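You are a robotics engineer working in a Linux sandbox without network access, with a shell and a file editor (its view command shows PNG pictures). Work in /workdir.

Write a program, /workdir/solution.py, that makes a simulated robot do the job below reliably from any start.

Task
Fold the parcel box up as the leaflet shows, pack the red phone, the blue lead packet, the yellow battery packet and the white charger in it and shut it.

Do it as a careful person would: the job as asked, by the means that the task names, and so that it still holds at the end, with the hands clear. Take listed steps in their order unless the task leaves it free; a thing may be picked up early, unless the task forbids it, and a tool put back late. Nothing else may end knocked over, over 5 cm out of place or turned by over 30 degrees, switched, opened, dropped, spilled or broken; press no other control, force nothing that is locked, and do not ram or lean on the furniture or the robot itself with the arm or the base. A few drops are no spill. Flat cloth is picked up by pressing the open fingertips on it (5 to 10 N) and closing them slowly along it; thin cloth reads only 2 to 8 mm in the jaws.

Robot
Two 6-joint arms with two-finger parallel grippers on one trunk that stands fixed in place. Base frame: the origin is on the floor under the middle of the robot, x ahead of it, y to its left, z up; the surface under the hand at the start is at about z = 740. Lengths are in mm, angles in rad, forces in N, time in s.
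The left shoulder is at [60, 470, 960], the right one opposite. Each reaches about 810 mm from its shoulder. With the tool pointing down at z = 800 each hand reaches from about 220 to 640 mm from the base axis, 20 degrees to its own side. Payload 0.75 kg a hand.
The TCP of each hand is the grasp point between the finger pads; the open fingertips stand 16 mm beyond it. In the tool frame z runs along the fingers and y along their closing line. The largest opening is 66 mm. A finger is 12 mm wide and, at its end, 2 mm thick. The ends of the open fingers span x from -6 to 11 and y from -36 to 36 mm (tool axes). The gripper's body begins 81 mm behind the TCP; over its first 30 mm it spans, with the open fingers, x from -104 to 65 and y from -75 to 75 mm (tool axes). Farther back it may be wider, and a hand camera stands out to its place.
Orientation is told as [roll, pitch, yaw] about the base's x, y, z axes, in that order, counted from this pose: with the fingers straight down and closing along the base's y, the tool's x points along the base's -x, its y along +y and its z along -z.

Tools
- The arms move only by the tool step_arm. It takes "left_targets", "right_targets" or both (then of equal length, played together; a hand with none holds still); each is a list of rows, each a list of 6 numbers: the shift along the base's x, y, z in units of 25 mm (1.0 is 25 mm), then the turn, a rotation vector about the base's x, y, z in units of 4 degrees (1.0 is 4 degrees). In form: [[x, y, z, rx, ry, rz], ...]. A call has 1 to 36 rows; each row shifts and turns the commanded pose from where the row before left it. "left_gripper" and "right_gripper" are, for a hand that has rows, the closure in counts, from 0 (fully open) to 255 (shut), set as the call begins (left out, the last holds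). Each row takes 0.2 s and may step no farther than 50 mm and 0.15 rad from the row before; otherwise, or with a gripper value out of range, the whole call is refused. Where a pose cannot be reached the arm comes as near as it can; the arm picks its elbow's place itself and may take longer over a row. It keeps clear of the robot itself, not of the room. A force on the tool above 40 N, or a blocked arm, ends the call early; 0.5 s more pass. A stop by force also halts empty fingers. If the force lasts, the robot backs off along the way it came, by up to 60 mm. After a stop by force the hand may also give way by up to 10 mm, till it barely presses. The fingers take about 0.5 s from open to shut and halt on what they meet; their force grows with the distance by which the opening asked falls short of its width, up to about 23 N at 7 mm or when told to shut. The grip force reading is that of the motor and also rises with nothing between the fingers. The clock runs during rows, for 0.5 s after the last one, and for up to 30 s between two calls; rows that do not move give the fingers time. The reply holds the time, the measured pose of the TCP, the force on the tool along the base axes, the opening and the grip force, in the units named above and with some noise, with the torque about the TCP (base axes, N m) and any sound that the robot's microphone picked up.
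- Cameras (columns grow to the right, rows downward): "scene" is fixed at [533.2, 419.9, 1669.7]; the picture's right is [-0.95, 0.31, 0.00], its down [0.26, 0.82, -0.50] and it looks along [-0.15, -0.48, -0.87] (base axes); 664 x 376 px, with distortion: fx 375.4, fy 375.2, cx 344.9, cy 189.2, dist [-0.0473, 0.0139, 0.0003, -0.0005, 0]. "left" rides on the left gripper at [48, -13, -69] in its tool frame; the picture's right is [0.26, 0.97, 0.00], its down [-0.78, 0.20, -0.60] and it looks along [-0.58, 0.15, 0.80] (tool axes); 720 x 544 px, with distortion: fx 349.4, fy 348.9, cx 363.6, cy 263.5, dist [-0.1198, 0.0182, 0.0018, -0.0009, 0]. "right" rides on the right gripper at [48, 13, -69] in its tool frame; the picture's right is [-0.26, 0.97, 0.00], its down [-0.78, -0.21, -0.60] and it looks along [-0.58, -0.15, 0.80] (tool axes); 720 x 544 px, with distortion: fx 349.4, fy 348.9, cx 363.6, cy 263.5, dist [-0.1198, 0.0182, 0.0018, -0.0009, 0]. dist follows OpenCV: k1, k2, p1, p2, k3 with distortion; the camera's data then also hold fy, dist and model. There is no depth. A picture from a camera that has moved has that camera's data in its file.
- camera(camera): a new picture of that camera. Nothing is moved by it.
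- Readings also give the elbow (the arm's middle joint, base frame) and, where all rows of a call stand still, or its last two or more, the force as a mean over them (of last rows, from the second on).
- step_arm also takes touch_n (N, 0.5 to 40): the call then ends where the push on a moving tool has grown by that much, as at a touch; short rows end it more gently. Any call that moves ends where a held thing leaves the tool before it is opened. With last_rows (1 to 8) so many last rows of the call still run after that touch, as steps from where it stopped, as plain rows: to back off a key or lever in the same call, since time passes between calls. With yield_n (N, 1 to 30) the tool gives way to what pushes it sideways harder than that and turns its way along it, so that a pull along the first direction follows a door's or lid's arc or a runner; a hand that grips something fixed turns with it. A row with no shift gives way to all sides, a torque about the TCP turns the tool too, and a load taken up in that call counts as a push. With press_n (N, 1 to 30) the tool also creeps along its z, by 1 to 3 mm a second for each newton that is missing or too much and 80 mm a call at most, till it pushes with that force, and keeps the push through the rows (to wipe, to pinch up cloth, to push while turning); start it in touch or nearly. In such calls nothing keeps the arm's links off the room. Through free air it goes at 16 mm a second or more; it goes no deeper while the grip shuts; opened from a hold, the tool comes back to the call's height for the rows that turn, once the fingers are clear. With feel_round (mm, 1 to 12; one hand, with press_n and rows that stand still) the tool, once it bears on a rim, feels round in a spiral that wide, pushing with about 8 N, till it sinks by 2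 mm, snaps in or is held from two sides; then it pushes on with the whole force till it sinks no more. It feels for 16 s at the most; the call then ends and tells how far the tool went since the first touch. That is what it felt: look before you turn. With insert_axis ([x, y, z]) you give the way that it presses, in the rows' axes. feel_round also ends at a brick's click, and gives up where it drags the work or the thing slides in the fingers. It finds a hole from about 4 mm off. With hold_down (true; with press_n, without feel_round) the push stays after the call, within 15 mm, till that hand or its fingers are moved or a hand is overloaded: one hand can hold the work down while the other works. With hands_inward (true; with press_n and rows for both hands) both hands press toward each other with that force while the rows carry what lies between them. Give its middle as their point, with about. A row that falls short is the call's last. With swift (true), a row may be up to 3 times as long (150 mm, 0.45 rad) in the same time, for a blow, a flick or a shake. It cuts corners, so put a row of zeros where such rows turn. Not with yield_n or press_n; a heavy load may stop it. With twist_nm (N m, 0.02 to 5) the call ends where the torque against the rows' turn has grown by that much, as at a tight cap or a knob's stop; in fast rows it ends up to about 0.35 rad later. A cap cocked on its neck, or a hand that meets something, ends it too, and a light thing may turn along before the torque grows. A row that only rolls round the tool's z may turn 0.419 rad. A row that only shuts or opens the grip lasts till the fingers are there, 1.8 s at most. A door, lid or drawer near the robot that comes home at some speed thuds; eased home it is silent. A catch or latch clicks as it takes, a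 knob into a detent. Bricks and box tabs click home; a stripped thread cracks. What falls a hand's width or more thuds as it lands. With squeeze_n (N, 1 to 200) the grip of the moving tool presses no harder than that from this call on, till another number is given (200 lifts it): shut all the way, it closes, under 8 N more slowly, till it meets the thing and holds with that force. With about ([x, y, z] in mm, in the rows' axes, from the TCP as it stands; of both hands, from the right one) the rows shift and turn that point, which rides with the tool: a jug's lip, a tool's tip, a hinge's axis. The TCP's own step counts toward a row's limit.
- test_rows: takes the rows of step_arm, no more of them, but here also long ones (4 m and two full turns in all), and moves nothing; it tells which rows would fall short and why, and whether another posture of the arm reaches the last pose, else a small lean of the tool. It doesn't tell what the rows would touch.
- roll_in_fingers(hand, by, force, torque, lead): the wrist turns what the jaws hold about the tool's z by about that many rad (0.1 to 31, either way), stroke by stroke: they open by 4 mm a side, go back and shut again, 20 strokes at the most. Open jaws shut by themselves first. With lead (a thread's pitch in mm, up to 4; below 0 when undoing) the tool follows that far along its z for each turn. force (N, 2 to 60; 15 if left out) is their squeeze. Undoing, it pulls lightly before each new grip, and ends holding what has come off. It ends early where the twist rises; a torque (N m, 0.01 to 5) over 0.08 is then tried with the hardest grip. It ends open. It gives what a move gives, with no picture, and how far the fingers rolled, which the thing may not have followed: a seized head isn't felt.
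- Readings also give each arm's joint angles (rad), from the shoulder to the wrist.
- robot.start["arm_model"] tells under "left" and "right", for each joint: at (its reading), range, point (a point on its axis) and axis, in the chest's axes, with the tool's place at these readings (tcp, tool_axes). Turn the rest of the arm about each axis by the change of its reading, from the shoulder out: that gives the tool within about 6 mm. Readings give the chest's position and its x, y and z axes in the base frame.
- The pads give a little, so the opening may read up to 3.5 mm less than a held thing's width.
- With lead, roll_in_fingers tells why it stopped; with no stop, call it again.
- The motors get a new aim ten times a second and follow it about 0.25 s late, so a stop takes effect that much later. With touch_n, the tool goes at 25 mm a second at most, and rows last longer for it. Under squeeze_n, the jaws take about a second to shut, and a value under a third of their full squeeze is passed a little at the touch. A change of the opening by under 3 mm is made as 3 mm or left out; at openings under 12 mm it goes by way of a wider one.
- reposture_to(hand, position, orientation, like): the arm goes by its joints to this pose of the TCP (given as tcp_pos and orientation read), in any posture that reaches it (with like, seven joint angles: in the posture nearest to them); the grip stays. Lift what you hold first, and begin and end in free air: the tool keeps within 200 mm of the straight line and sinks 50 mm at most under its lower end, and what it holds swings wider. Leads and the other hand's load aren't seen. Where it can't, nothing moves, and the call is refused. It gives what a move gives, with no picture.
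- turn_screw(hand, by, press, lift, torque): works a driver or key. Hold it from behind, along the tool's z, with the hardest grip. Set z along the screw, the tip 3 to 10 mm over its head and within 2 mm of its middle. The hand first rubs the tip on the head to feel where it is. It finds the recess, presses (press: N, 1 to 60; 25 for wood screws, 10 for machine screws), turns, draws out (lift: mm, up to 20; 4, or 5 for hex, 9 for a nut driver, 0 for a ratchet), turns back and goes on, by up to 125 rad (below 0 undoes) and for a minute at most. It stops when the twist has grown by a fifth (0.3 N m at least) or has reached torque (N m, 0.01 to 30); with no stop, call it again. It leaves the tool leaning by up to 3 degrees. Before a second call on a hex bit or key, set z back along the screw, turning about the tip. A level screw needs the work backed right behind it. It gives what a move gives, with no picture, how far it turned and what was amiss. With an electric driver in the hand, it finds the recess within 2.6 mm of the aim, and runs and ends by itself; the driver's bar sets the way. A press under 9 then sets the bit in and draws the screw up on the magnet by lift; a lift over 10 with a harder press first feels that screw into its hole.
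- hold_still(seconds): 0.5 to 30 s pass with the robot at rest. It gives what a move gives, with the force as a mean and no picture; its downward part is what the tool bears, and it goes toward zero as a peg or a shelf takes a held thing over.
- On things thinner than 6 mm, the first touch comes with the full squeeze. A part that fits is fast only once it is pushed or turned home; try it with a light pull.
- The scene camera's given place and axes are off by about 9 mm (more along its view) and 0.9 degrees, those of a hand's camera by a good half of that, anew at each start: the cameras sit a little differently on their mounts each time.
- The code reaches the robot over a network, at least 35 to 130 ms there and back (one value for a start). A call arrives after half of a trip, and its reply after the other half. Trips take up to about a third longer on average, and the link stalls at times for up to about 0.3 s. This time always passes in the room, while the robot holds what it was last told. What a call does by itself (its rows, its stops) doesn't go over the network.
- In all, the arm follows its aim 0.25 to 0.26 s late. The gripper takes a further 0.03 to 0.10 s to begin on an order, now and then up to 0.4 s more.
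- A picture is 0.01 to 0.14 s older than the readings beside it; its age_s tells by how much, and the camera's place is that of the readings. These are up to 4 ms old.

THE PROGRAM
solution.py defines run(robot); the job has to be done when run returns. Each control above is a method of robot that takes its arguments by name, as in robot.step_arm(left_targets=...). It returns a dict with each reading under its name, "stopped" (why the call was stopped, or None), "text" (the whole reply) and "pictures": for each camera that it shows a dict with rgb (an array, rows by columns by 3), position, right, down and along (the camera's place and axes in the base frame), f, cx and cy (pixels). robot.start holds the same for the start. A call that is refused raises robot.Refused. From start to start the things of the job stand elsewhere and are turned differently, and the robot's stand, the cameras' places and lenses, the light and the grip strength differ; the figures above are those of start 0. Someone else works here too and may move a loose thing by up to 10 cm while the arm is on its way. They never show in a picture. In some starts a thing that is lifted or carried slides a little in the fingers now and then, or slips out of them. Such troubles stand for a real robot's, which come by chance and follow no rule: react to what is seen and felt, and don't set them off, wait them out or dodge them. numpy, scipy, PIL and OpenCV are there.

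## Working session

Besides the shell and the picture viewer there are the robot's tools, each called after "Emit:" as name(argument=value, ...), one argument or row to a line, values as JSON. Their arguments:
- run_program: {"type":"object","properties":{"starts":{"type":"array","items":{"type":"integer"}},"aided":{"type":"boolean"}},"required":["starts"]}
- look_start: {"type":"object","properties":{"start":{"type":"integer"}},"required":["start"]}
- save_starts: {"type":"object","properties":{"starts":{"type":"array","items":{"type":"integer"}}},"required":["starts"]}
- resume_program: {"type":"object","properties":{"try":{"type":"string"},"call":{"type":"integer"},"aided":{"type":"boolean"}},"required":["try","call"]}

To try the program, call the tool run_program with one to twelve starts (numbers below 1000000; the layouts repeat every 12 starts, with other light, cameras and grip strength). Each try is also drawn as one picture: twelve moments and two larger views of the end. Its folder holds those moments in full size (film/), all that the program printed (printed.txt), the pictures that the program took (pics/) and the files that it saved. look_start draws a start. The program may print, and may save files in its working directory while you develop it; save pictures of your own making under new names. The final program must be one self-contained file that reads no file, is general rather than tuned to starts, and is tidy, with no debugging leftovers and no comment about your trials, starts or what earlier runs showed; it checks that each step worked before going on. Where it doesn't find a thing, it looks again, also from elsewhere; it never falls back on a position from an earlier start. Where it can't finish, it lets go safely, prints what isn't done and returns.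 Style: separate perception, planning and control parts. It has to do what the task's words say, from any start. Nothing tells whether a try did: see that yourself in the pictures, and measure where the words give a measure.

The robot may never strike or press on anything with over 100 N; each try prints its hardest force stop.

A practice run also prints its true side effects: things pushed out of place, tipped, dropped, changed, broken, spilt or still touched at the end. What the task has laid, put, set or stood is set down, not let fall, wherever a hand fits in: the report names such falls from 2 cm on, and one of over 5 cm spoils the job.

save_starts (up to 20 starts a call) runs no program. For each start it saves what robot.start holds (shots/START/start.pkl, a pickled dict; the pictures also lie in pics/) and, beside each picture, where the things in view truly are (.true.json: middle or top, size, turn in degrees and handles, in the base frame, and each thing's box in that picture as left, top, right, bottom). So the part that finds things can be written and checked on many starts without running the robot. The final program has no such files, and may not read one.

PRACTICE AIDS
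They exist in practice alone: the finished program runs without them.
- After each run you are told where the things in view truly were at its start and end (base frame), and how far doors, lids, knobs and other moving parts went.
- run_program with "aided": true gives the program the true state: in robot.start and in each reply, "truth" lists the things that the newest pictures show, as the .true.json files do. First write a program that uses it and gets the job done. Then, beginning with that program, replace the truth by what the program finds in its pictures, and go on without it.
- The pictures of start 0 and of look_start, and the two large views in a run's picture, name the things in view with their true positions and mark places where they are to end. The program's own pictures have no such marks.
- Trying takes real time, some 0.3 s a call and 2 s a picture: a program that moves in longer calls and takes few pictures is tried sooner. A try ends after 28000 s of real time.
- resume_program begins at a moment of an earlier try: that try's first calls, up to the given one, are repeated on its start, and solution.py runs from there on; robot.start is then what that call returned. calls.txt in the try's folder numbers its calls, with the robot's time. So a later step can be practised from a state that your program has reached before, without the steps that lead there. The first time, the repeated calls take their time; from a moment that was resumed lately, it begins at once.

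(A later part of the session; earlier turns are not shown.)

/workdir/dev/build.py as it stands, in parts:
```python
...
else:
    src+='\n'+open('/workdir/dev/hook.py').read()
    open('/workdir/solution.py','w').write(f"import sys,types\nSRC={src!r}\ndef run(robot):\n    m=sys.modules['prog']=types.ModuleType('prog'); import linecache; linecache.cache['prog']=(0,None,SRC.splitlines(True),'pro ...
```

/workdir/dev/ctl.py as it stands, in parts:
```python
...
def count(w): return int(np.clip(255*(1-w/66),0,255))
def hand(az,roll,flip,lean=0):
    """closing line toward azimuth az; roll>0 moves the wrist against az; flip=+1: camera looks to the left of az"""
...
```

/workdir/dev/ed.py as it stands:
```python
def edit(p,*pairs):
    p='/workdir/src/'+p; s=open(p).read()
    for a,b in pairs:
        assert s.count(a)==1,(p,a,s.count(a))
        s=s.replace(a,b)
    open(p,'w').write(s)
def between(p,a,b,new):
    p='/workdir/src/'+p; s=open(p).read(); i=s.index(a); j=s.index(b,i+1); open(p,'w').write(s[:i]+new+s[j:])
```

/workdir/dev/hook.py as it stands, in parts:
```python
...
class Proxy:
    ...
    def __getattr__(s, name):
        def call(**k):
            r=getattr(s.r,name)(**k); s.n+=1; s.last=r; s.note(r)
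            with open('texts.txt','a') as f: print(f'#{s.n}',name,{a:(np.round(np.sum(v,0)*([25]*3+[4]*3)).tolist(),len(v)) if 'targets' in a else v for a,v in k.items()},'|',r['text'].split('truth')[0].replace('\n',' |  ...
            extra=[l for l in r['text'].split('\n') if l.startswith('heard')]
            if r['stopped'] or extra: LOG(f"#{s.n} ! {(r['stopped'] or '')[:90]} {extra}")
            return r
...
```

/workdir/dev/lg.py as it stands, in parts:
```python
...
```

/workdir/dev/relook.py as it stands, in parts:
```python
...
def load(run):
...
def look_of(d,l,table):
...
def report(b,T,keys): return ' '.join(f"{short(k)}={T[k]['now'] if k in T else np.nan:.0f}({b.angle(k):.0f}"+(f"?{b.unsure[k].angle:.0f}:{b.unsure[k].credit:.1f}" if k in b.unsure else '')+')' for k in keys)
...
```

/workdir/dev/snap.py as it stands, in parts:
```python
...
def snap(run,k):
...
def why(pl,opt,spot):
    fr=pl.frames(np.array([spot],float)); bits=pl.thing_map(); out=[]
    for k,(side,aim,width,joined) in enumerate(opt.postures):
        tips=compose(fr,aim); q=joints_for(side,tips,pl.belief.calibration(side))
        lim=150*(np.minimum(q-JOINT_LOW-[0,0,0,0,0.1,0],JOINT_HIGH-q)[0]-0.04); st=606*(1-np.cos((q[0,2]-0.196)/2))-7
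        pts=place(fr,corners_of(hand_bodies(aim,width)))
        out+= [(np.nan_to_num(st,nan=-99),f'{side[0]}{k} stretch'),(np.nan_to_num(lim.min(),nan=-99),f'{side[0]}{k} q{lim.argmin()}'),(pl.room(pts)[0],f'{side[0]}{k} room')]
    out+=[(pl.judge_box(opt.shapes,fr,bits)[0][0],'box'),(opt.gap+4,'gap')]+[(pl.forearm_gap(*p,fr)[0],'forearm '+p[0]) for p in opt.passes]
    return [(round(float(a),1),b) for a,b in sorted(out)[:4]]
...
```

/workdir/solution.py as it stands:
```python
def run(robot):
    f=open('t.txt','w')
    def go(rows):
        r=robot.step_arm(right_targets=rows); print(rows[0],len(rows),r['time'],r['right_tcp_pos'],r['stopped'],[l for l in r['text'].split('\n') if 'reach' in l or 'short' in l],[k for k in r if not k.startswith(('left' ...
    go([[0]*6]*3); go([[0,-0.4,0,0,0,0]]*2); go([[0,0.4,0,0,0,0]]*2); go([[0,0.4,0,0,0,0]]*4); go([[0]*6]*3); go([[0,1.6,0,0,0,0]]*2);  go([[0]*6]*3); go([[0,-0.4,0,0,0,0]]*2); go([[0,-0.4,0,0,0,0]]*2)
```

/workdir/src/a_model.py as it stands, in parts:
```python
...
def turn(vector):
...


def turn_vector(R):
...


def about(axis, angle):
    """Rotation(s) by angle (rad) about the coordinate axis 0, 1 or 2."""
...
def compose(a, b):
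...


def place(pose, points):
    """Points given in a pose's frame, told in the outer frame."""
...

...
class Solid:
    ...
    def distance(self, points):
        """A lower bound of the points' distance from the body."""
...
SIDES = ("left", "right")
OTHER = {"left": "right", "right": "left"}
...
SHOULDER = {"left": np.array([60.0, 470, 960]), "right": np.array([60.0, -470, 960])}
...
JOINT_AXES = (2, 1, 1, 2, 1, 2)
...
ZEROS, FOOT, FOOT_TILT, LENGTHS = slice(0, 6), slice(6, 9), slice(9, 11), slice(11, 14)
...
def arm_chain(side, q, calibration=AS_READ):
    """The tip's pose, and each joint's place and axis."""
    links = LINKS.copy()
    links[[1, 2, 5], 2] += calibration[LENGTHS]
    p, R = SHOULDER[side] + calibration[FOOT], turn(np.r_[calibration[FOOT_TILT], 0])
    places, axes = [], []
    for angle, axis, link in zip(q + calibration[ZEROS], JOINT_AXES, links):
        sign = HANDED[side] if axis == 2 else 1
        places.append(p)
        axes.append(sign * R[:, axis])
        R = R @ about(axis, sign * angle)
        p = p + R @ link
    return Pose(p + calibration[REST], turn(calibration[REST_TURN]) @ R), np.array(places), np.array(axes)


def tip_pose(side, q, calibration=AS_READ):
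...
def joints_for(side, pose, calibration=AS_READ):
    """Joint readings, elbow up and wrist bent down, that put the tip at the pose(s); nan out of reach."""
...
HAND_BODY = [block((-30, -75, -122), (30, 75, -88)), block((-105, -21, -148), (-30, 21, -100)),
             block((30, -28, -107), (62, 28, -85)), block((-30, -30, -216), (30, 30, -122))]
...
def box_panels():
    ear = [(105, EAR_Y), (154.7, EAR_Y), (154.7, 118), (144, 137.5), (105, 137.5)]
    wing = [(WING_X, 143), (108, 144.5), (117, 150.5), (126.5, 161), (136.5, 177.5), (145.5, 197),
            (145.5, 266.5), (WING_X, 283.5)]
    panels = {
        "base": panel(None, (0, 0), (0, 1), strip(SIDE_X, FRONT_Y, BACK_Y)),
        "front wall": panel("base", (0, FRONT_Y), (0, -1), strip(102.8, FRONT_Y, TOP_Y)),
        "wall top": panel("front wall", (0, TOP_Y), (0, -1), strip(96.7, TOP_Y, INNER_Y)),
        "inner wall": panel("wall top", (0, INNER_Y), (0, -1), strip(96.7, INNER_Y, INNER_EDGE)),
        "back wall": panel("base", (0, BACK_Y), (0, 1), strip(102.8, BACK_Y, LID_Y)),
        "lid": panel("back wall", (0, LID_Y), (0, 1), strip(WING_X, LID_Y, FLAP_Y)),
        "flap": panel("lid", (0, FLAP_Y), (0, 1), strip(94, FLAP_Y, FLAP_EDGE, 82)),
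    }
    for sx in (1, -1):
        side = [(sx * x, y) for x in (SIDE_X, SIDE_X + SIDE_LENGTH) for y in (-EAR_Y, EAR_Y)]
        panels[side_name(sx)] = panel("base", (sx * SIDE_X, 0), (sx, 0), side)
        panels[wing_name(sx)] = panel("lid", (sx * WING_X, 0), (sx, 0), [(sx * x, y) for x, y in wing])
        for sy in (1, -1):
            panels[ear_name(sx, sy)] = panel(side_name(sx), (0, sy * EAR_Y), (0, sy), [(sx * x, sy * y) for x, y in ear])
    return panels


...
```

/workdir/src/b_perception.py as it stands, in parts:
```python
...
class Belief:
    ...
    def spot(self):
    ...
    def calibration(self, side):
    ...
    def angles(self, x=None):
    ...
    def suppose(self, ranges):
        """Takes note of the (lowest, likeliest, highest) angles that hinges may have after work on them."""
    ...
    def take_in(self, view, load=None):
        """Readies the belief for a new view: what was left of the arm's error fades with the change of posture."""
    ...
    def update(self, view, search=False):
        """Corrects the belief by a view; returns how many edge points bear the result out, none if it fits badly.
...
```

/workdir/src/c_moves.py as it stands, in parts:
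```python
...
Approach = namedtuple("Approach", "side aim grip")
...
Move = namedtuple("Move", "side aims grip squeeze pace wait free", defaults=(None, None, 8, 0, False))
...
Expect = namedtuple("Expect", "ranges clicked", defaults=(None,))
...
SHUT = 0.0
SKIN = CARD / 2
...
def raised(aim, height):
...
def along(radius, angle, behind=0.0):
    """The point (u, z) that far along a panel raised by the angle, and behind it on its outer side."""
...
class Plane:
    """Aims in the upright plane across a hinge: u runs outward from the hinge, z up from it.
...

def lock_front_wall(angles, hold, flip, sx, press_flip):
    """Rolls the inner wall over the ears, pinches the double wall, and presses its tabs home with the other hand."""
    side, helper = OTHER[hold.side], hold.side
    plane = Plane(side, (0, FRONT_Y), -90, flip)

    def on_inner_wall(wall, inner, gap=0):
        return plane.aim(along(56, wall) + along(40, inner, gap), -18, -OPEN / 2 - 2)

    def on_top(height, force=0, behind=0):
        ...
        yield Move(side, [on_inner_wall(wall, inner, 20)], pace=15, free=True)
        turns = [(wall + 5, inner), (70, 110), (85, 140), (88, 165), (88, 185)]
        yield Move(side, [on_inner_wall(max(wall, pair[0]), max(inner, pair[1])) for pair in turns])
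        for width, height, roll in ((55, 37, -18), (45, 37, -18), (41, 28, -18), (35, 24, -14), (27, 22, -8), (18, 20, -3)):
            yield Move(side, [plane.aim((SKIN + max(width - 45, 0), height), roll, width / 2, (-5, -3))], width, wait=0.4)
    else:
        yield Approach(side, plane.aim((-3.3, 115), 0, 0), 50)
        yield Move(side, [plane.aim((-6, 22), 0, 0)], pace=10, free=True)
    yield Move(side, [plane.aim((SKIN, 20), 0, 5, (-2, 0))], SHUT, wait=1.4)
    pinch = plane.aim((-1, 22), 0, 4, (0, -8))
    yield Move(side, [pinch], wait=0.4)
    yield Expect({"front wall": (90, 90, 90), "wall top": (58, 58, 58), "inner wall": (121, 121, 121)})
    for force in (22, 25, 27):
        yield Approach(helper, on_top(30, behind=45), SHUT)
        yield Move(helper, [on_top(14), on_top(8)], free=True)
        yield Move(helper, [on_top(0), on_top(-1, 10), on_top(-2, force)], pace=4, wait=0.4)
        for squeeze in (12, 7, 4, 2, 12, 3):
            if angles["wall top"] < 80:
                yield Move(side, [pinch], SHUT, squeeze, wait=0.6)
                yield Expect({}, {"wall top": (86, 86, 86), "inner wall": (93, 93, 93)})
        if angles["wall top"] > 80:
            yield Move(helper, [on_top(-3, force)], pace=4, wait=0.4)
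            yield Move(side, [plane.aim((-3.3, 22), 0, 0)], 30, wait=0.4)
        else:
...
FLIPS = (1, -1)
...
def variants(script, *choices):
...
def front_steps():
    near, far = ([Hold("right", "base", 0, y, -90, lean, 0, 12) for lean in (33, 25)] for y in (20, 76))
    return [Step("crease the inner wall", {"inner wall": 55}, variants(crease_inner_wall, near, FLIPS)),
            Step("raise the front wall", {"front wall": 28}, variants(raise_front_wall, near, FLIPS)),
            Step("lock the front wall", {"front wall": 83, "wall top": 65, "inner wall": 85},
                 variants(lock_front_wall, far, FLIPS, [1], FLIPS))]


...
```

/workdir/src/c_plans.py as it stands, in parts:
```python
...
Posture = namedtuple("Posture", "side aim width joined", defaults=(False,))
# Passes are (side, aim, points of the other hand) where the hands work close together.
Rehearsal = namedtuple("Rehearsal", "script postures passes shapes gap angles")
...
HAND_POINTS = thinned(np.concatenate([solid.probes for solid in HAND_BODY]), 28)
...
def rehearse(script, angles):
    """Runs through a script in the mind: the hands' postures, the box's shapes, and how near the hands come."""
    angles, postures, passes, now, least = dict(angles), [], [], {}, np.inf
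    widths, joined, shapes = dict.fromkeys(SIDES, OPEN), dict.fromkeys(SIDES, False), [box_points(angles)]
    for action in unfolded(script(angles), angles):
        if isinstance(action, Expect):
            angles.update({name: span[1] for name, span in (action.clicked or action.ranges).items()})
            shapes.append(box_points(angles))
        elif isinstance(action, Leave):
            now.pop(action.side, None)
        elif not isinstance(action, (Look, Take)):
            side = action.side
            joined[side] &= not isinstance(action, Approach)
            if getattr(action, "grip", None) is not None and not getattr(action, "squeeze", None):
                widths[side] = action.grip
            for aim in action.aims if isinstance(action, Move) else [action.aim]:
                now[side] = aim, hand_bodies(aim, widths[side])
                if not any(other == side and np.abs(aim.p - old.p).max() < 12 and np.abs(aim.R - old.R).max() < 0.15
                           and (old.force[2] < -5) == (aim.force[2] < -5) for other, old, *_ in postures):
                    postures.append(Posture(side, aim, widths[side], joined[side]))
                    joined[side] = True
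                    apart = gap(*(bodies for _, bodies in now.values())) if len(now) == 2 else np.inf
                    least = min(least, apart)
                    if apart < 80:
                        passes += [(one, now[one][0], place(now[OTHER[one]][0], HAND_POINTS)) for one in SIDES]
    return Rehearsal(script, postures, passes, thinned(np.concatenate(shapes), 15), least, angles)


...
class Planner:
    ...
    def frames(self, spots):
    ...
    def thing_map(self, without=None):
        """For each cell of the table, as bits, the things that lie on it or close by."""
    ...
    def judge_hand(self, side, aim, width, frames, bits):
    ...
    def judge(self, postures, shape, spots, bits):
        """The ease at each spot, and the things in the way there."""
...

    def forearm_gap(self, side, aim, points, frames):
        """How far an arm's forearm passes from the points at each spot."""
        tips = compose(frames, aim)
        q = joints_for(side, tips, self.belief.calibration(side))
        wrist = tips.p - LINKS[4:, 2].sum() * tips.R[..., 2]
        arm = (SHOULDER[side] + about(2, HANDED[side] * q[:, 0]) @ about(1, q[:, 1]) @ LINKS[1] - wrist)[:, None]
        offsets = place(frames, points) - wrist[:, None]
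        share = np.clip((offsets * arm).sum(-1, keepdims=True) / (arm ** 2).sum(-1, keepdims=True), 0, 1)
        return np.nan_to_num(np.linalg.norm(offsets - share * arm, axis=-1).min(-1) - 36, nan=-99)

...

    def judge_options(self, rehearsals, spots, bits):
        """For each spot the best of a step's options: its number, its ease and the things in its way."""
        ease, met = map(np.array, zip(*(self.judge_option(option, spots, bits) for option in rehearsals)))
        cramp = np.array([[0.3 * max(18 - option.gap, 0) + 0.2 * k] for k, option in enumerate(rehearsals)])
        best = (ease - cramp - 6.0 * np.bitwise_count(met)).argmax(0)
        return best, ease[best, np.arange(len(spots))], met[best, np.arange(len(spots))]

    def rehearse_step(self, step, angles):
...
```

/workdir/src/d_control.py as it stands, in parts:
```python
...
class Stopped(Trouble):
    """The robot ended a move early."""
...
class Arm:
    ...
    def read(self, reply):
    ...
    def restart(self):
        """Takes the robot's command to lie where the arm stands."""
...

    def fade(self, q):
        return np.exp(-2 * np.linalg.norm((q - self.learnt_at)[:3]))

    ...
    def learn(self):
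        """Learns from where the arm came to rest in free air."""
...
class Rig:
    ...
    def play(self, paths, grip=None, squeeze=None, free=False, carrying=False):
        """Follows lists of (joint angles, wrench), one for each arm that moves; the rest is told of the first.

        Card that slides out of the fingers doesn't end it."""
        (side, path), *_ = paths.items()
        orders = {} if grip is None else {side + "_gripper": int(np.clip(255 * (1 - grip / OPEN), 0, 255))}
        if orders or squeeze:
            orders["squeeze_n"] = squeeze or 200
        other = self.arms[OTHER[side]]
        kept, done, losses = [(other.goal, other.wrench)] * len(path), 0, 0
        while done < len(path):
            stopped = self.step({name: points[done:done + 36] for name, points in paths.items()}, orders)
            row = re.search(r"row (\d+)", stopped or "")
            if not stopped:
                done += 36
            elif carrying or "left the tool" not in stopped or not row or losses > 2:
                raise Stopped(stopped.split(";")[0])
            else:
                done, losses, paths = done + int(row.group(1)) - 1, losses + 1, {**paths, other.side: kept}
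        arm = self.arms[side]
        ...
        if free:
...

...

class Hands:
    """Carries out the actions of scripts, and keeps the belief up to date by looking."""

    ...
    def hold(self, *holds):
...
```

```bash
cd /workdir; cat dev/relook.py | head -20; cat > w/t4.py <<'E'
exec(open('/workdir/dev/snap.py').read())
import json
src=open('/workdir/dev/relook.py').read()
E
sed -n '1,12p' dev/evalu.py | cut -c1-260
```

```text
"""replays logged looks: relook.py RUN_startS [n,n,...|u|all] [draw]"""
exec(open('/workdir/dev/lib.py').read())
import types,json,zlib,os
m=sys.modules['prog']=types.ModuleType('prog'); m.__dict__.update(globals())
def short(k): return ''.join(w[0] for w in k.split()) if ' ' in k else k
def load(run):
    d=f'/workdir/runs/{run}'; L=pickle.load(open(d+'/looks.pkl','rb'))
    f=sorted(glob.glob(d+'/task*.z'),key=os.path.getmtime)[-1]; table=pickle.loads(zlib.decompress(open(f,'rb').read()))[1][2]
    pics=sorted(glob.glob(d+'/pics/*.png')); pics=[p for p in pics if 'scene' not in p]
    for l,f in zip(L[::-1],pics[::-1]): l['file']=f[:-3]+'json'; assert l['side'] in f
    return d,L,table
def look_of(d,l,table):
    cands=[l['file']]
    pic=json.load(open(cands[0])); pic['rgb']=cv2.imread(cands[0][:-4]+'png')[:,:,::-1].copy()
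    v=View(l['side'],pic,l['joints'],l['widths'],l['gains']); b=Belief(); vars(b).update(pickle.loads(l['belief'])); vars(b.table).update(table)
    for k,g in b.unsure.items():
        if len(g)==2: b.unsure[k]=Guess(*g,b.angle(k),0.)
    return v,b
OFF={}
def report(b,T,keys): return ' '.join(f"{short(k)}={T[k]['now'] if k in T else np.nan:.0f}({b.angle(k):.0f}"+(f"?{b.unsure[k].angle:.0f}:{b.unsure[k].credit:.1f}" if k in b.unsure else '')+')' for k in keys)
"""replays all logged looks of the given runs; prints those that go wrong"""
import sys
exec(open('/workdir/dev/relook.py').read().split("if __name__")[0])
from multiprocessing import Pool
def one(run):
    d,L,table=load(run); out=[]; c=np.zeros(6)
    for l in L:
        if l['n']<15 or not l['truth']: continue
        B=pickle.loads(l['belief'])
        if mode=='u' and not B['unsure']: continue
        v,b=look_of(d,l,table); T=l['truth']; keys=list(b.unsure)
        if any(k in T and not b.unsure[k].low-6<=T[k]['now']<=b.unsure[k].high+6 for k in keys): continue
```

```bash
cd /workdir; cat > w/t4.py <<'E'
import sys
exec(open('/workdir/dev/relook.py').read().split("if __name__")[0])
for s in range(1,12):
    run=f'058_start{s}'; d,L,table=load(run); n=pickle.loads(zlib.decompress(open(f'{d}/task9.z','rb').read()))[0]
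    l=next(l for l in L if l['n']>n+12 and l['side']=='right'); v,b=look_of(d,l,table)
    b.suppose({'inner wall':(-45,121,125)}); b.take_in(v); r=b.update(v); print(s,l['n'],round(r),report(b,l['truth'],['front wall','wall top','inner wall']))
E
OMP_NUM_THREADS=1 python w/t4.py
cat > w/e.py <<'E'
exec(open('/workdir/dev/ed.py').read())
edit('a_model.py',('''    """The tip's pose, and each joint's place and axis."""''','''    """The tip's pose, and each joint's place and axis, for one posture or a row of them."""'''),
('''    p, R = SHOULDER[side] + calibration[FOOT], turn(np.r_[calibration[FOOT_TILT], 0])
''','''    blank = np.zeros(np.shape(q)[:-1] + (1,))
    p, R = blank + SHOULDER[side] + calibration[FOOT], blank[..., None] + turn(np.r_[calibration[FOOT_TILT], 0])
'''),('zip(q + calibration[ZEROS], JOINT_AXES','zip((q + calibration[ZEROS]).T, JOINT_AXES'),('sign * R[:, axis]','sign * R[..., axis]'))
between('c_plans.py','    def forearm_gap(','    def judge_options(','''    def arm_gaps(self, aims, frames):
        """At each spot, how near a hand comes to the other forearm and to the other hand, as the robot itself reckons."""
        chains = {side: arm_chain(side, joints_for(side, compose(frames, aim), self.belief.calibration(side)))
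                  for side, aim in aims.items()}
        forearms, hands = [], []
        for side, (tip, places, _) in chains.items():
            points = place(chains[OTHER[side]][0], HAND_POINTS)
            arm, offsets = (places[2] - places[4])[:, None], points - places[4][:, None]
            share = np.clip((offsets * arm).sum(-1, keepdims=True) / (arm ** 2).sum(-1, keepdims=True), 0, 1)
            forearms.append(np.linalg.norm(offsets - share * arm, axis=-1).min(-1) - 36)
            hands += [solid.distance((points - tip.p[:, None]) @ tip.R).min(-1) for solid in HAND_BODY]
        return np.nan_to_num([np.min(forearms, 0), np.min(hands, 0)], nan=-99)

    def judge_option(self, option, spots, bits):
        ease, met = self.judge(option.postures, option.shapes, spots, bits)
        for aims in option.passes:
            live = ease > -8
            forearms, hands = self.arm_gaps(aims, self.frames(spots[live]))
            ease[live] = np.min([ease[live], forearms - 20, hands - 8], 0)
        return ease, met

''')
edit('c_plans.py',('''                        passes += [(one, now[one][0], place(now[OTHER[one]][0], HAND_POINTS)) for one in SIDES]''','''                        passes.append({one: now[one][0] for one in SIDES})'''),
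('# Passes are (side, aim, points of the other hand) where the hands work close together.','# Passes are both hands\' aims at the moments when they work close together.'))
s=open('/workdir/dev/snap.py').read()
s=s.replace("[(pl.forearm_gap(*p,fr)[0],'forearm '+p[0]) for p in opt.passes]","[(pl.arm_gaps(p,fr)[k,0]-m_,nm) for p in opt.passes for k,m_,nm in ((0,20,'forearm'),(1,8,'hands'))]")
open('/workdir/dev/snap.py','w').write(s)
E
python w/e.py; cat > w/t5.py <<'E'
exec(open('/workdir/dev/snap.py').read())
steps={k+1:s for k,s in enumerate(FOLDING)}; steps.update({12+k:s for k,s in enumerate(CLOSING)})
for k,st in steps.items():
    row=[]
    for s in (2,4,5,6,7,10):
        b,pl=snap(f'058_start{s}',k); R=pl.rehearse_step(st,b.angles()); b2,pl2=snap(f'058_start{s}',k+1); spot=b2.spot
        j,e,_=pl.judge_options(R,spot[None],pl.thing_map()); o=R[j[0]]
        g=np.min([pl.arm_gaps(p,pl.frames(spot[None]))[:,0] for p in o.passes]+[[99,99]],0)
        row.append(f'{j[0]}:e{e[0]:.0f} f{g[0]:.0f} h{g[1]:.0f}')
    print(k,st.name[:16],' | '.join(row))
E
OMP_NUM_THREADS=1 python w/t5.py
```

```text
1 214 26 fw=83(90) wt=2(58) iw=22(121?121:1.0)
2 276 28 fw=90(90) wt=59(58) iw=120(121?121:1.0)
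3 235 30 fw=89(90) wt=-0(58) iw=7(121?121:1.0)
4 238 28 fw=85(90) wt=2(58) iw=11(121?121:1.0)
5 247 38 fw=90(90) wt=59(58) iw=120(121?121:1.0)
6 273 35 fw=84(90) wt=1(58) iw=15(121?121:1.0)
7 208 33 fw=90(90) wt=59(58) iw=120(121?121:1.0)
8 296 0 fw=80(90) wt=7(58) iw=116(121?121:0.0)
9 198 28 fw=82(90) wt=6(58) iw=120(121?121:2.7)
10 267 30 fw=90(90) wt=59(58) iw=120(121?121:1.0)
11 219 36 fw=84(90) wt=1(58) iw=22(121?121:1.0)
1 fold up the righ 3:e13 f58 h21 | 0:e15 f66 h23 | 0:e18 f53 h29 | 0:e15 f67 h27 | 0:e18 f55 h29 | 0:e14 f71 h22
2 fold up the left 1:e9 f65 h17 | 1:e5 f68 h20 | 1:e5 f50 h13 | 0:e5 f60 h13 | 1:e13 f52 h21 | 1:e10 f69 h18
3 turn in the righ 0:e17 f99 h44 | 0:e22 f99 h50 | 0:e22 f99 h49 | 0:e22 f99 h51 | 0:e22 f99 h43 | 0:e22 f99 h53
4 turn in the left 0:e22 f99 h41 | 0:e22 f99 h44 | 0:e22 f99 h34 | 0:e22 f99 h47 | 0:e22 f99 h41 | 0:e22 f99 h45
5 turn in the righ 0:e22 f99 h44 | 0:e22 f99 h51 | 1:e15 f99 h24 | 0:e22 f99 h44 | 0:e16 f99 h42 | 0:e20 f99 h47
6 turn in the left 0:e20 f99 h49 | 0:e20 f99 h48 | 0:e21 f99 h52 | 0:e20 f99 h52 | 0:e8 f99 h55 | 0:e22 f99 h51
7 crease the inner 0:e8 f28 h16 | 0:e11 f33 h19 | 0:e-5 f15 h3 | 0:e9 f38 h17 | 0:e1 f31 h9 | 0:e13 f35 h21
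8 raise the front  0:e16 f99 h24 | 1:e22 f99 h30 | 0:e10 f91 h18 | 0:e22 f99 h34 | 0:e15 f99 h23 | 0:e19 f99 h27
9 lock the front w 0:e12 f32 h29 | 0:e5 f25 h26 | 0:e8 f28 h24 | 0:e10 f30 h30 | 0:e4 f24 h29 | 0:e12 f32 h28
10 raise the back w 0:e22 f96 h85 | 0:e22 f92 h80 | 0:e22 f72 h73 | 0:e22 f94 h86 | 0:e22 f84 h75 | 0:e22 f99 h87
12 fold in the righ 1:e-1 f38 h7 | 0:e5 f38 h13 | 1:e-2 f19 h6 | 0:e7 f36 h15 | 0:e4 f24 h16 | 1:e1 f38 h9
13 fold in the left 1:e-2 f37 h6 | 1:e-4 f36 h4 | 0:e-7 f25 h1 | 1:e-8 f33 h0 | 1:e-7 f22 h1 | 0:e-3 f40 h5
14 crease the tuck  0:e22 f99 h34 | 0:e21 f99 h42 | 0:e18 f99 h26 | 0:e22 f99 h38 | 0:e22 f99 h33 | 0:e14 f99 h38
15 shut the lid 0:e16 f99 h44 | 0:e9 f99 h44 | 0:e20 f99 h50 | 0:e22 f99 h48 | 0:e14 f99 h51 | 0:e22 f99 h43
```

```bash
cd /workdir; cat > w/t4.py <<'E'
exec(open('/workdir/dev/snap.py').read())
for s in (1,7):
  b,pl=snap(f'058_start{s}',9)
  for spot in ([434,-25,179],[405,-26,179],[390,-60,180]):
    fr=pl.frames(np.array([spot],float)); row=[]
    for px,roll,flip,tilt in ((0,26,1,0),(0,34,1,0),(0,40,1,0),(-12,26,1,0),(-12,34,1,0),(0,30,1,8),(0,30,.85,0),(0,30,1.15,0)):
        pinch=Plane('left',(px,FRONT_Y),-90,1).aim((-1,20),0,4)
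        if abs(joints_for('left',compose(fr,pinch),b.calibration('left'))[0,5]-.8)>1: pinch=Plane('left',(px,FRONT_Y),-90,-1).aim((-1,20),0,4)
        g=[];e=[]
        for h,beh in((30,45),(14,0),(0,0)):
            a=Plane('right',(88,FRONT_Y+4.5+beh),180,flip).aim((0,60+h),roll,0)
            if abs(joints_for('right',compose(fr,a),b.calibration('right'))[0,5])>1.3: a=Plane('right',(88,FRONT_Y+4.5+beh),180,-2+flip).aim((0,60+h),roll,0); 
            a=a._replace(R=about(0,np.radians(-tilt))@a.R)
            g.append(pl.arm_gaps({'left':pinch,'right':a},fr)[0,0]); e.append(pl.judge_hand('right',a,OPEN,fr,pl.thing_map())[0][0])
        row.append(f'{min(g):.0f}/e{min(e):.0f}')
    print(s,spot,row)
E
OMP_NUM_THREADS=1 python w/t4.py
```

```text
1 [434, -25, 179] ['8/e32', '20/e24', '32/e12', '11/e32', '24/e24', '19/e28', '13/e31', '19/e30']
1 [405, -26, 179] ['15/e13', '29/e8', '41/e5', '20/e13', '34/e8', '25/e10', '19/e7', '26/e6']
1 [390, -60, 180] ['14/e11', '29/e-4', '42/e-11', '19/e11', '35/e-4', '26/e-1', '20/e1', '26/e1']
7 [434, -25, 179] ['25/e36', '38/e23', '50/e12', '31/e36', '44/e23', '39/e27', '35/e30', '35/e29']
7 [405, -26, 179] ['30/e13', '44/e8', '55/e5', '37/e13', '51/e8', '43/e10', '38/e7', '42/e6']
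7 [390, -60, 180] ['31/e10', '45/e-5', '55/e-11', '37/e10', '52/e-5', '44/e-2', '40/e0', '42/e-0']
```

```bash
cd /workdir; cat > w/e.py <<'E'
exec(open('/workdir/dev/ed.py').read())
between('c_plans.py','    def arm_gaps(','    def judge_options(','''    def forearm_gap(self, aims, frames):
        """At each spot, how near a hand comes to the other arm's forearm by the readings, which the robot goes by."""
        chains = {side: arm_chain(side, joints_for(side, compose(frames, aim), self.belief.calibration(side)))
                  for side, aim in aims.items()}
        gaps = []
        for side, (_, places, _) in chains.items():
            arm, offsets = (places[2] - places[4])[:, None], place(chains[OTHER[side]][0], HAND_POINTS) - places[4][:, None]
            share = np.clip((offsets * arm).sum(-1, keepdims=True) / (arm ** 2).sum(-1, keepdims=True), 0, 1)
            gaps.append(np.linalg.norm(offsets - share * arm, axis=-1).min(-1))
        return np.nan_to_num(np.min(gaps, 0) - 56, nan=-99)

    def judge_option(self, option, spots, bits):
        ease, met = self.judge(option.postures, option.shapes, spots, bits)
        for aims in option.passes:
            live = ease > -8
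            ease[live] = np.minimum(ease[live], self.forearm_gap(aims, self.frames(spots[live])))
        return ease, met

''')
s=open('/workdir/dev/snap.py').read()
s=s.replace("[(pl.arm_gaps(p,fr)[k,0]-m_,nm) for p in opt.passes for k,m_,nm in ((0,20,'forearm'),(1,8,'hands'))]","[(pl.forearm_gap(p,fr)[0],'forearm') for p in opt.passes]")
open('/workdir/dev/snap.py','w').write(s)
between('c_moves.py','def lock_front_wall(','    yield Move(side, [plane.aim((SKIN, 20), 0, 5, (-2, 0))]','''def lock_front_wall(angles, hold, flip, press_roll, press_flip):
    """Rolls the inner wall over the ears, pinches the double wall, and presses its tabs home with the other hand."""
    side, helper, opening = OTHER[hold.side], hold.side, 43
    plane = Plane(side, (-12, FRONT_Y), -90, flip)

    def on_inner_wall(wall, inner, gap=0):
        return plane.aim(along(59, wall) + along(np.interp(inner, (110, 165), (38, 31)), inner, gap), -18, -opening / 2 - 2)

    def on_top(height, force=0, behind=0):
        return Plane(helper, (88, FRONT_Y + 4.5 + behind), 180, press_flip).aim((0, 60 + height), press_roll, 0, (0, -force))

    wall, inner = angles["front wall"], angles["front wall"] + angles["wall top"] + angles["inner wall"]
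    if wall < 80 or inner < 220:
        yield hold
        yield Approach(side, raised(on_inner_wall(wall, inner, 20), 45), opening)
        yield Move(side, [on_inner_wall(wall, inner, 20)], pace=15, free=True)
        turns = [(wall + 5, inner), (70, 110), (85, 140), (89, 165), (89, 187)]
        yield Move(side, [on_inner_wall(max(wall, pair[0]), max(inner, pair[1])) for pair in turns])
        for width, height, roll in ((35, 42, -18), (31, 34, -18), (25, 29, -14), (17, 24, -6)):
            yield Move(side, [plane.aim((SKIN, height), roll, width / 2, (-3, -2))], width, wait=0.4)
    else:
        yield Approach(side, plane.aim((-3.3, 115), 0, 0), 50)
        yield Move(side, [plane.aim((-6, 22), 0, 0)], pace=10, free=True)
''')
edit('c_moves.py',('''    yield Expect({"front wall": (90, 90, 90), "wall top": (58, 58, 58), "inner wall": (121, 121, 121)})
    for force in (22, 25, 27):
        yield Approach(helper, on_top(30, behind=45), SHUT)
        yield Move(helper, [on_top(14), on_top(8)], free=True)
''','''    yield Expect({"front wall": (90, 90, 90), "wall top": (58, 58, 58), "inner wall": (-45, 121, 123)})
    yield Approach(helper, on_top(30, behind=45), OPEN)
    for force in (22, 25, 27) * (angles["inner wall"] > 100):
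        yield Expect({"inner wall": (121, 121, 121)})
        yield Move(helper, [on_top(14), on_top(8)], SHUT, free=True)
'''),
('variants(lock_front_wall, far, FLIPS, [1], FLIPS)','variants(lock_front_wall, far, FLIPS, (34, 27), FLIPS)'))
edit('d_control.py',('''    def fade(self, q):''','''    def fall_short(self, before, wanted, lack):
        """Takes note of a row that the robot ended that far before the wanted pose, and the call with it."""
        share = 1 - min(lack / max(np.linalg.norm(wanted.p - before.p), 1), 1)
        self.command = Pose(before.p + share * (wanted.p - before.p), turn(share * turn_vector(wanted.R @ before.R.T)) @ before.R)
        self.P[:6, :6] += np.diag([3.0] * 3 + [0.01] * 3) ** 2

    def fade(self, q):'''))
between('d_control.py','        Card that slides out','class Hands:','''        Neither card that slides out of the fingers nor a row that falls short ends it at once."""
        (side, path), *_ = paths.items()
        orders = {} if grip is None else {side + "_gripper": int(np.clip(255 * (1 - grip / OPEN), 0, 255))}
        if orders or squeeze:
            orders["squeeze_n"] = squeeze or 200
        arm, other = self.arms[side], self.arms[OTHER[side]]
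        kept, done, breaks = [(other.goal, other.wrench)] * len(path), 0, 0
        while done < len(path) and breaks < 8:
            stopped = self.step({name: points[done:done + 36] for name, points in paths.items()}, orders)
            row = re.search(r"row (\\d+)", stopped or "")
            if not stopped:
                done += 36
            elif row and "out of reach" in stopped:
                done, breaks = done + int(row.group(1)), breaks + 1
            elif row and "left the tool" in stopped and not carrying:
                done, breaks, paths = done + int(row.group(1)) - 1, breaks + 2, {**paths, other.side: kept}
            else:
                raise Stopped(re.split(r";| \\(the", stopped)[0])
        if done < len(path) or arm.lag() > 30:
            self.step({side: [(arm.q, np.zeros(6))] * 12}, {})
            if arm.lag() > 15:
                arm.restart()
            raise Stopped(f"the {side} arm is held up")
        if free and not breaks:
            arm.learn()

    def step(self, paths, orders):
        """Makes one call; returns why it ended early, if it did."""
        rows, commands = {side: [] for side in paths}, {side: [self.arms[side].command] for side in paths}
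        for side, path in paths.items():
            for point in path:
                rows[side].append(self.arms[side].row(*point))
                commands[side].append(self.arms[side].command)
        reply = self.robot.step_arm(**{side + "_targets": rows[side] for side in rows}, **orders)
        self.clicks += reply["text"].count("click")
        short = re.search(r"(\\w+) hand out of reach.*?row (\\d+).*?short by ([\\d.]+) mm", reply["text"])
        for side, arm in self.arms.items():
            arm.read(reply)
            if "measured one" in (reply["stopped"] or ""):
                arm.restart()
            elif short and side in paths:
                arm.fall_short(*commands[side][int(short[2]) - 1:][:2], float(short[3]) * (side == short[1]))
        return reply["stopped"] or (short and short[0])


''')
edit('d_control.py',('''    def fade(self, q):''','''    def lag(self):
        return np.linalg.norm(tip_pose(self.side, self.q).p - tip_pose(self.side, self.goal).p)

    def fade(self, q):'''))
s=open('/workdir/dev/hook.py').read()
s=s.replace("if l.startswith('heard')]","if l.startswith('heard') or 'short by' in l]").replace("{extra}\")","{str(extra).replace('hand out of reach, approached as far as the arm can:','')}\")")
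open('/workdir/dev/hook.py','w').write(s)
E
python w/e.py; sed -n '/^def lock_front_wall/,/^def lid_point/p' src/c_moves.py | sed -n '23,60p'
for s in 2 4 5 6; do echo "-- $s"; python dev/lg.py 058_start$s | grep -B3 'TROUBLE stopped\|TROUBLE the left arm' | grep -v ' ! stopped in row .*force'| cut -c1-110; done
```

```text
        yield Move(side, [plane.aim((-6, 22), 0, 0)], pace=10, free=True)
    yield Move(side, [plane.aim((SKIN, 20), 0, 5, (-2, 0))], SHUT, wait=1.4)
    pinch = plane.aim((-1, 22), 0, 4, (0, -8))
    yield Move(side, [pinch], wait=0.4)
    yield Expect({"front wall": (90, 90, 90), "wall top": (58, 58, 58), "inner wall": (-45, 121, 123)})
    yield Approach(helper, on_top(30, behind=45), OPEN)
    for force in (22, 25, 27) * (angles["inner wall"] > 100):
        yield Expect({"inner wall": (121, 121, 121)})
        yield Move(helper, [on_top(14), on_top(8)], SHUT, free=True)
        yield Move(helper, [on_top(0), on_top(-1, 10), on_top(-2, force)], pace=4, wait=0.4)
        for squeeze in (12, 7, 4, 2, 12, 3):
            if angles["wall top"] < 80:
                yield Move(side, [pinch], SHUT, squeeze, wait=0.6)
                yield Expect({}, {"wall top": (86, 86, 86), "inner wall": (93, 93, 93)})
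        if angles["wall top"] > 80:
            yield Move(helper, [on_top(-3, force)], pace=4, wait=0.4)
            yield Move(side, [plane.aim((-3.3, 22), 0, 0)], 30, wait=0.4)
        else:
            yield Move(side, [pinch], SHUT, wait=0.8)
        yield Move(helper, [on_top(-3), on_top(16), on_top(30, behind=45)], pace=12, free=True)
        if angles["wall top"] > 80:
            yield Leave(helper)
            yield Move(side, [plane.aim((-3.3, 115), 0, 0)], pace=15, free=True)
            yield Expect({"front wall": (30, 90, 94)})
            break
    else:
        yield from landing(angles, hold)
        yield Move(side, [plane.aim(point, 0, 0) for point in ((10, 30), (25, 70), (25, 150))], OPEN, pace=10, free=True)
        yield Expect({"front wall": (30, 51, 94), "wall top": (10, 38, 60), "inner wall": (25, 64, 125)})
    yield Look(side, ["front wall", "wall top", "inner wall"])


def lid_point(wall, lid, radius, behind=SKIN):
-- 2
#218 l [5 -170 2] e[2 -1 0] F[3 -3 23] ff[0 0 -20] w66 g0
#219 l [5 -167 2] e[2 -1 0] F[7 -14 27] ff[0 4 -22] w60 g16
#220 TROUBLE stopped in row 11 (left hand): the force on the tool passed its limit at 40 N 
-- 4
#179 l [5 -168 2] e[2 1 1] F[5 -2 20] ff[0 0 -20] w66 g0
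#180 l [5 -165 2] e[2 1 1] F[8 -11 28] ff[0 4 -22] w59 g16
#181 TROUBLE stopped in row 11 (left hand): the force on the tool passed its limit at 40 N 
--
#238 look r ok d[6 0 1] fw=85(90) wt=2(58) iw=11(121)
#239 r [84 -78 81] e[-4 2 12] F[8 26 15] w0 g26
#240 TROUBLE stopped in row 10 (right hand): the force on the tool passed its limit at 40 N 
--
#255 l [-7 -59 56] e[-4 4 21] F[6 -12 23] ff[0 5 -3] w45 g10
#256 l [-7 -59 56] e[-4 7 26] F[18 -20 25] ff[0 5 -3] w42 g26
#257 TROUBLE stopped in row 3 (left hand): the force on the tool passed its limit at 40 N 
--
#273 l [-7 -58 58] e[-3 4 13] F[6 -13 16] ff[0 5 -3] w44 g0
#274 l [-7 -58 56] e[-4 6 21] F[2 -8 22] ff[0 5 -3] w44 g8
#275 l [-7 -58 56] e[-4 8 27] F[16 -18 24] ff[0 5 -3] w42 g21
#277 TROUBLE the left arm is held up
-- 5
#276 look r ok d[5 3 -1] wt=82(86) iw=97(93) flap=16
#277 r [0 326 26] e[3 0 0] F[11 2 9] w65 g0
#278 TROUBLE stopped in row 4 (right hand): the force on the tool passed its limit at 40 N 
-- 6
#214 l [5 -170 2] e[2 -2 1] F[5 -3 25] ff[0 0 -20] w66 g0
#215 l [5 -167 3] e[2 -1 1] F[13 -15 29] ff[0 4 -22] w59 g18
#216 TROUBLE stopped in row 9 (left hand): the force on the tool passed its limit at 40 N 
--
#273 look r ok d[3 0 0] fw=84(90) wt=1(58) iw=15(121)
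#274 r [84 -76 83] e[-4 4 13] F[7 18 15] w0 g24
#275 TROUBLE stopped in row 4 (right hand): the force on the tool passed its limit at 40 N 
```

```bash
cd /workdir
python dev/build.py dev 'most=1,stop=10,resume=("058_start9",9)'
```

```text
(no output)
```

Emit:
resume_program(
  try="058_start9",
  call=178,
  aided=true,
)

```text
start 9: the program ran to its end; ended at 510 s after 32 calls; force stops 0; side effects: none; picture: runs/062_start9/film.png
truly, at the start (base frame, mm): parcel box middle [432.0, -58.0, 741.0], turned 178.0 degrees; red phone middle [352.0, 243.0, 748.0], turned -120.0 degrees; parcel box inside top [432.0, -60.0, 743.0], turned 178.0 degrees; blue lead packet middle [475.0, 364.0, 750.0], turned 57.0 degrees; yellow battery packet middle [589.0, 261.0, 748.0], turned 152.0 degrees; white charger middle [463.0, 276.0, 752.0], turned 46.0 degrees; parcel box right side middle [303.0, -53.0, 741.0], turned to 0.0 degrees (shut 90.0, open 0.0); parcel box right front ear middle [307.0, 55.0, 741.0], turned to -0.0 degrees (shut 90.0, open 0.0); parcel box right back ear middle [298.0, -160.0, 741.0], turned to 0.0 degrees (shut 90.0, open 0.0); parcel box front wall middle [436.0, 51.0, 741.0], turned to -0.0 degrees (shut 90.0, open 0.0); parcel box wall top middle [437.0, 82.0, 741.0], turned to -0.0 degrees (shut 90.0, open 0.0); parcel box inner wall middle [438.0, 112.0, 741.0], turned to -0.0 degrees (shut 90.0, open 0.0); parcel box back wall middle [427.0, -167.0, 741.0], turned to -0.0 degrees (shut 90.0, open 0.0); parcel box right lid wing middle [305.0, -270.0, 741.0], turned to 0.0 degrees (shut 90.0, open 0.0); parcel box left side middle [561.0, -63.0, 741.0], turned to 0.0 degrees (shut 90.0, open 0.0);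 parcel box left front ear middle [565.0, 44.0, 741.0], turned to -0.0 degrees (shut 90.0, open 0.0)
truly, at the end (base frame, mm): parcel box middle [407.0, -22.0, 741.0], turned 179.0 degrees; red phone middle [352.0, 243.0, 748.0], turned -120.0 degrees; parcel box inside top [407.0, -23.0, 743.0], turned 179.0 degrees; blue lead packet middle [475.0, 364.0, 750.0], turned 57.0 degrees; yellow battery packet middle [589.0, 261.0, 748.0], turned 152.0 degrees; white charger middle [463.0, 276.0, 752.0], turned 46.0 degrees; parcel box lid flap middle [399.0, -334.0, 742.0], turned to 0.0 degrees (shut 90.0, open 0.0); parcel box right lid wing middle [283.0, -236.0, 742.0], turned to 0.1 degrees (shut 90.0, open 0.0); parcel box lid middle [401.0, -235.0, 741.0], turned to -0.0 degrees (shut 90.0, open 0.0)
truly, parts that move: parcel box right side turns from 90 (shut) to 0 (open) degrees: 0 at the start, 0 to 90.3 on the way, 90 at the end; parcel box right front ear turns from 90 (shut) to 0 (open) degrees: -0 at the start, -0 to 91.2 on the way, 89.1 at the end; parcel box right back ear turns from 90 (shut) to 0 (open) degrees: 0 at the start, 0 to 89.5 on the way, 89.3 at the end; parcel box front wall turns from 90 (shut) to 0 (open) degrees: -0 at the start, -0 to 90.6 on the way, 52 at the end; parcel box wall top turns from 90 (shut) to 0 (open) degrees: -0 at the start, -0 to 59 on the way, 32.2 at the end; parcel box inner wall turns from 90 (shut) to 0 (open) degrees: -0 at the start, -0 to 134.2 on the way, 66.8 at the end; parcel box back wall turns from 90 (shut) to 0 (open) degrees: -0 at the start, -0 to 0.2 on the way, 0 at the end; parcel box right lid wing turns from 90 (shut) to 0 (open) degrees: 0 at the start, 0 to 0.1 on the way, 0.1 at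 the end
FAILED in 9 TypeError("can't multiply sequence by non-int of type 'numpy.bool'")
```

```bash
cd /workdir; python dev/lg.py 062_start9 | tail -n +6 | head -40
```

```text
#184 hold [('left', 'base', 60, 0, 0, 0, 0)] [405 -27 179]
#187 l [59 -8 92] e[-1 0 0] F[1 -2 -5] w66 g0
#188 look l ok d[5 2 0] fw=41 wt=9 iw=30
#188 drag [('left', 'base', 60, 0, 0, 0, 0)] [405 -27 179] [416 -10 179] got [410 -17 179]
#191 look r ok d[5 2 0] fw=41 wt=9
#192 r [1 69 15] e[1 -1 0] F[4 4 3] w12 g0
#193 r [-1 68 8] e[-1 -1 1] F[-2 -2 25] ff[0 0 -19] w12 g0
#193 hold [('right', 'base', 0, 76, -90, 33, 0)] [410 -17 179]
#195 look l ok d[4 2 0] fw=41 wt=9 iw=30
#196 l [-14 -171 71] e[1 0 0] F[-2 2 4] w44 g0
#197 l [-16 -73 52] e[-1 1 3] F[4 -5 4] w44 g0
#198 l [-16 -65 51] e[-1 2 2] F[7 -11 4] ff[0 3 -2] w36 g2
#199 ! stopped in row 4 (left hand): the held thing left the tool
#200 l [-15 -68 40] e[0 1 0] F[2 -7 6] ff[0 3 -2] w30 g2
#201 l [-15 -69 32] e[0 2 -1] F[7 -9 6] ff[0 3 -2] w25 g5
#202 l [-15 -71 30] e[0 3 4] F[11 -13 10] ff[0 3 -2] w18 g6
#203 l [-15 -74 28] e[0 4 7] F[9 -12 11] ff[0 2 0] w13 g20
#204 l [-15 -75 27] e[0 1 3] F[9 -10 16] ff[0 0 -8] w9 g28
#205 r [1 120 79] e[1 1 -3] F[-5 -4 -4] w12 g0
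#207 look r ok d[5 2 1] wt=59 iw=120(121?)
FAILED Traceback (most recent call last):
TypeError: can't multiply sequence by non-int of type 'numpy.bool'

== end #207 t68
#208 l [-13 -79 110] e[0 -1 -4] F[1 -2 -4] w66 g0
```

```bash
cd /workdir; python - <<'E'
exec(open('/workdir/dev/ed.py').read())
edit('c_moves.py',('''for force in (22, 25, 27) * (angles["inner wall"] > 100):''','''for force in (22, 25, 27) if angles["inner wall"] > 100 else ():'''))
E
python dev/build.py dev 'most=1,stop=10,resume=("058_start9",9)'; ls runs/062_start9/pics | tail -1; cp runs/062_start9/pics/$(ls runs/062_start9/pics | grep png | tail -1) w/a.png
```

```text
246_right.png
```

View /workdir/w/a.png

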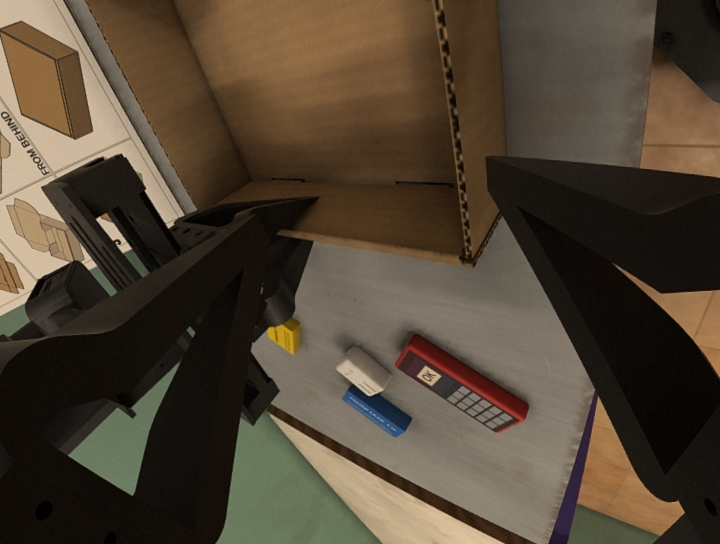

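```bash
cd /workdir; python dev/lg.py 058_start0 12 | grep -v '^#[0-9]* l \|^prog\|^$' | head -24 | cut -c1-175
```

```text
#14 find_on_table ('red phone', True, ([637, 123, 116]), None, ([639.0, 120.0, 748.0], 115.0, 0))
#14 find_on_table ('blue lead packet', True, ([548, 208, 30]), None, ([553.0, 205.0, 750.0], 30.0, 0))
#14 find_on_table ('yellow battery packet', True, ([606, -121, 152]), None, ([612.0, -126.0, 748.0], -28.0, 0))
#14 find_on_table ('white charger', True, ([526, 49, 28]), None, ([531.0, 45.0, 752.0], -153.0, 0))
== 1 fold up the right side #14 t63
#16 find_on_table ('red phone', False, ([637, 123, 116]), None, ([639.0, 120.0, 748.0], 115.0, 0))
#16 TROUBLE the red phone is no longer where it was
#17 look l BAD d[-3 3 0]
#19 look l ok d[-6 5 0]
#20 look l ok d[-5 5 0]
#22 find_in_box ('red phone', False, None, None, ([639.0, 120.0, 748.0], 115.0, 0))
#22 find_on_table ('red phone', False, None, None, ([639.0, 120.0, 748.0], 115.0, 0))
#24 find_in_box ('red phone', False, None, None, ([639.0, 120.0, 748.0], 115.0, 0))
#24 find_on_table ('red phone', True, ([634, 126, 110]), None, ([639.0, 120.0, 748.0], 115.0, 0))
#26 find_on_table ('red phone', False, ([634, 126, 110]), None, ([639.0, 120.0, 748.0], 115.0, 0))
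#26 TROUBLE the red phone is no longer where it was
#27 look l BAD d[-5 5 0]
#29 look l ok d[-6 5 0]
#30 look l ok d[-5 5 0]
#32 look l ok d[-5 4 0] rs=0(3)
#34 find_in_box ('red phone', False, None, None, ([639.0, 120.0, 748.0], 115.0, 0))
#34 find_on_table ('red phone', False, None, None, ([639.0, 120.0, 748.0], 115.0, 0))
#36 find_in_box ('red phone', False, None, None, ([639.0, 120.0, 748.0], 115.0, 0))
#36 find_on_table ('red phone', False, None, None, ([639.0, 120.0, 748.0], 115.0, 0))
```

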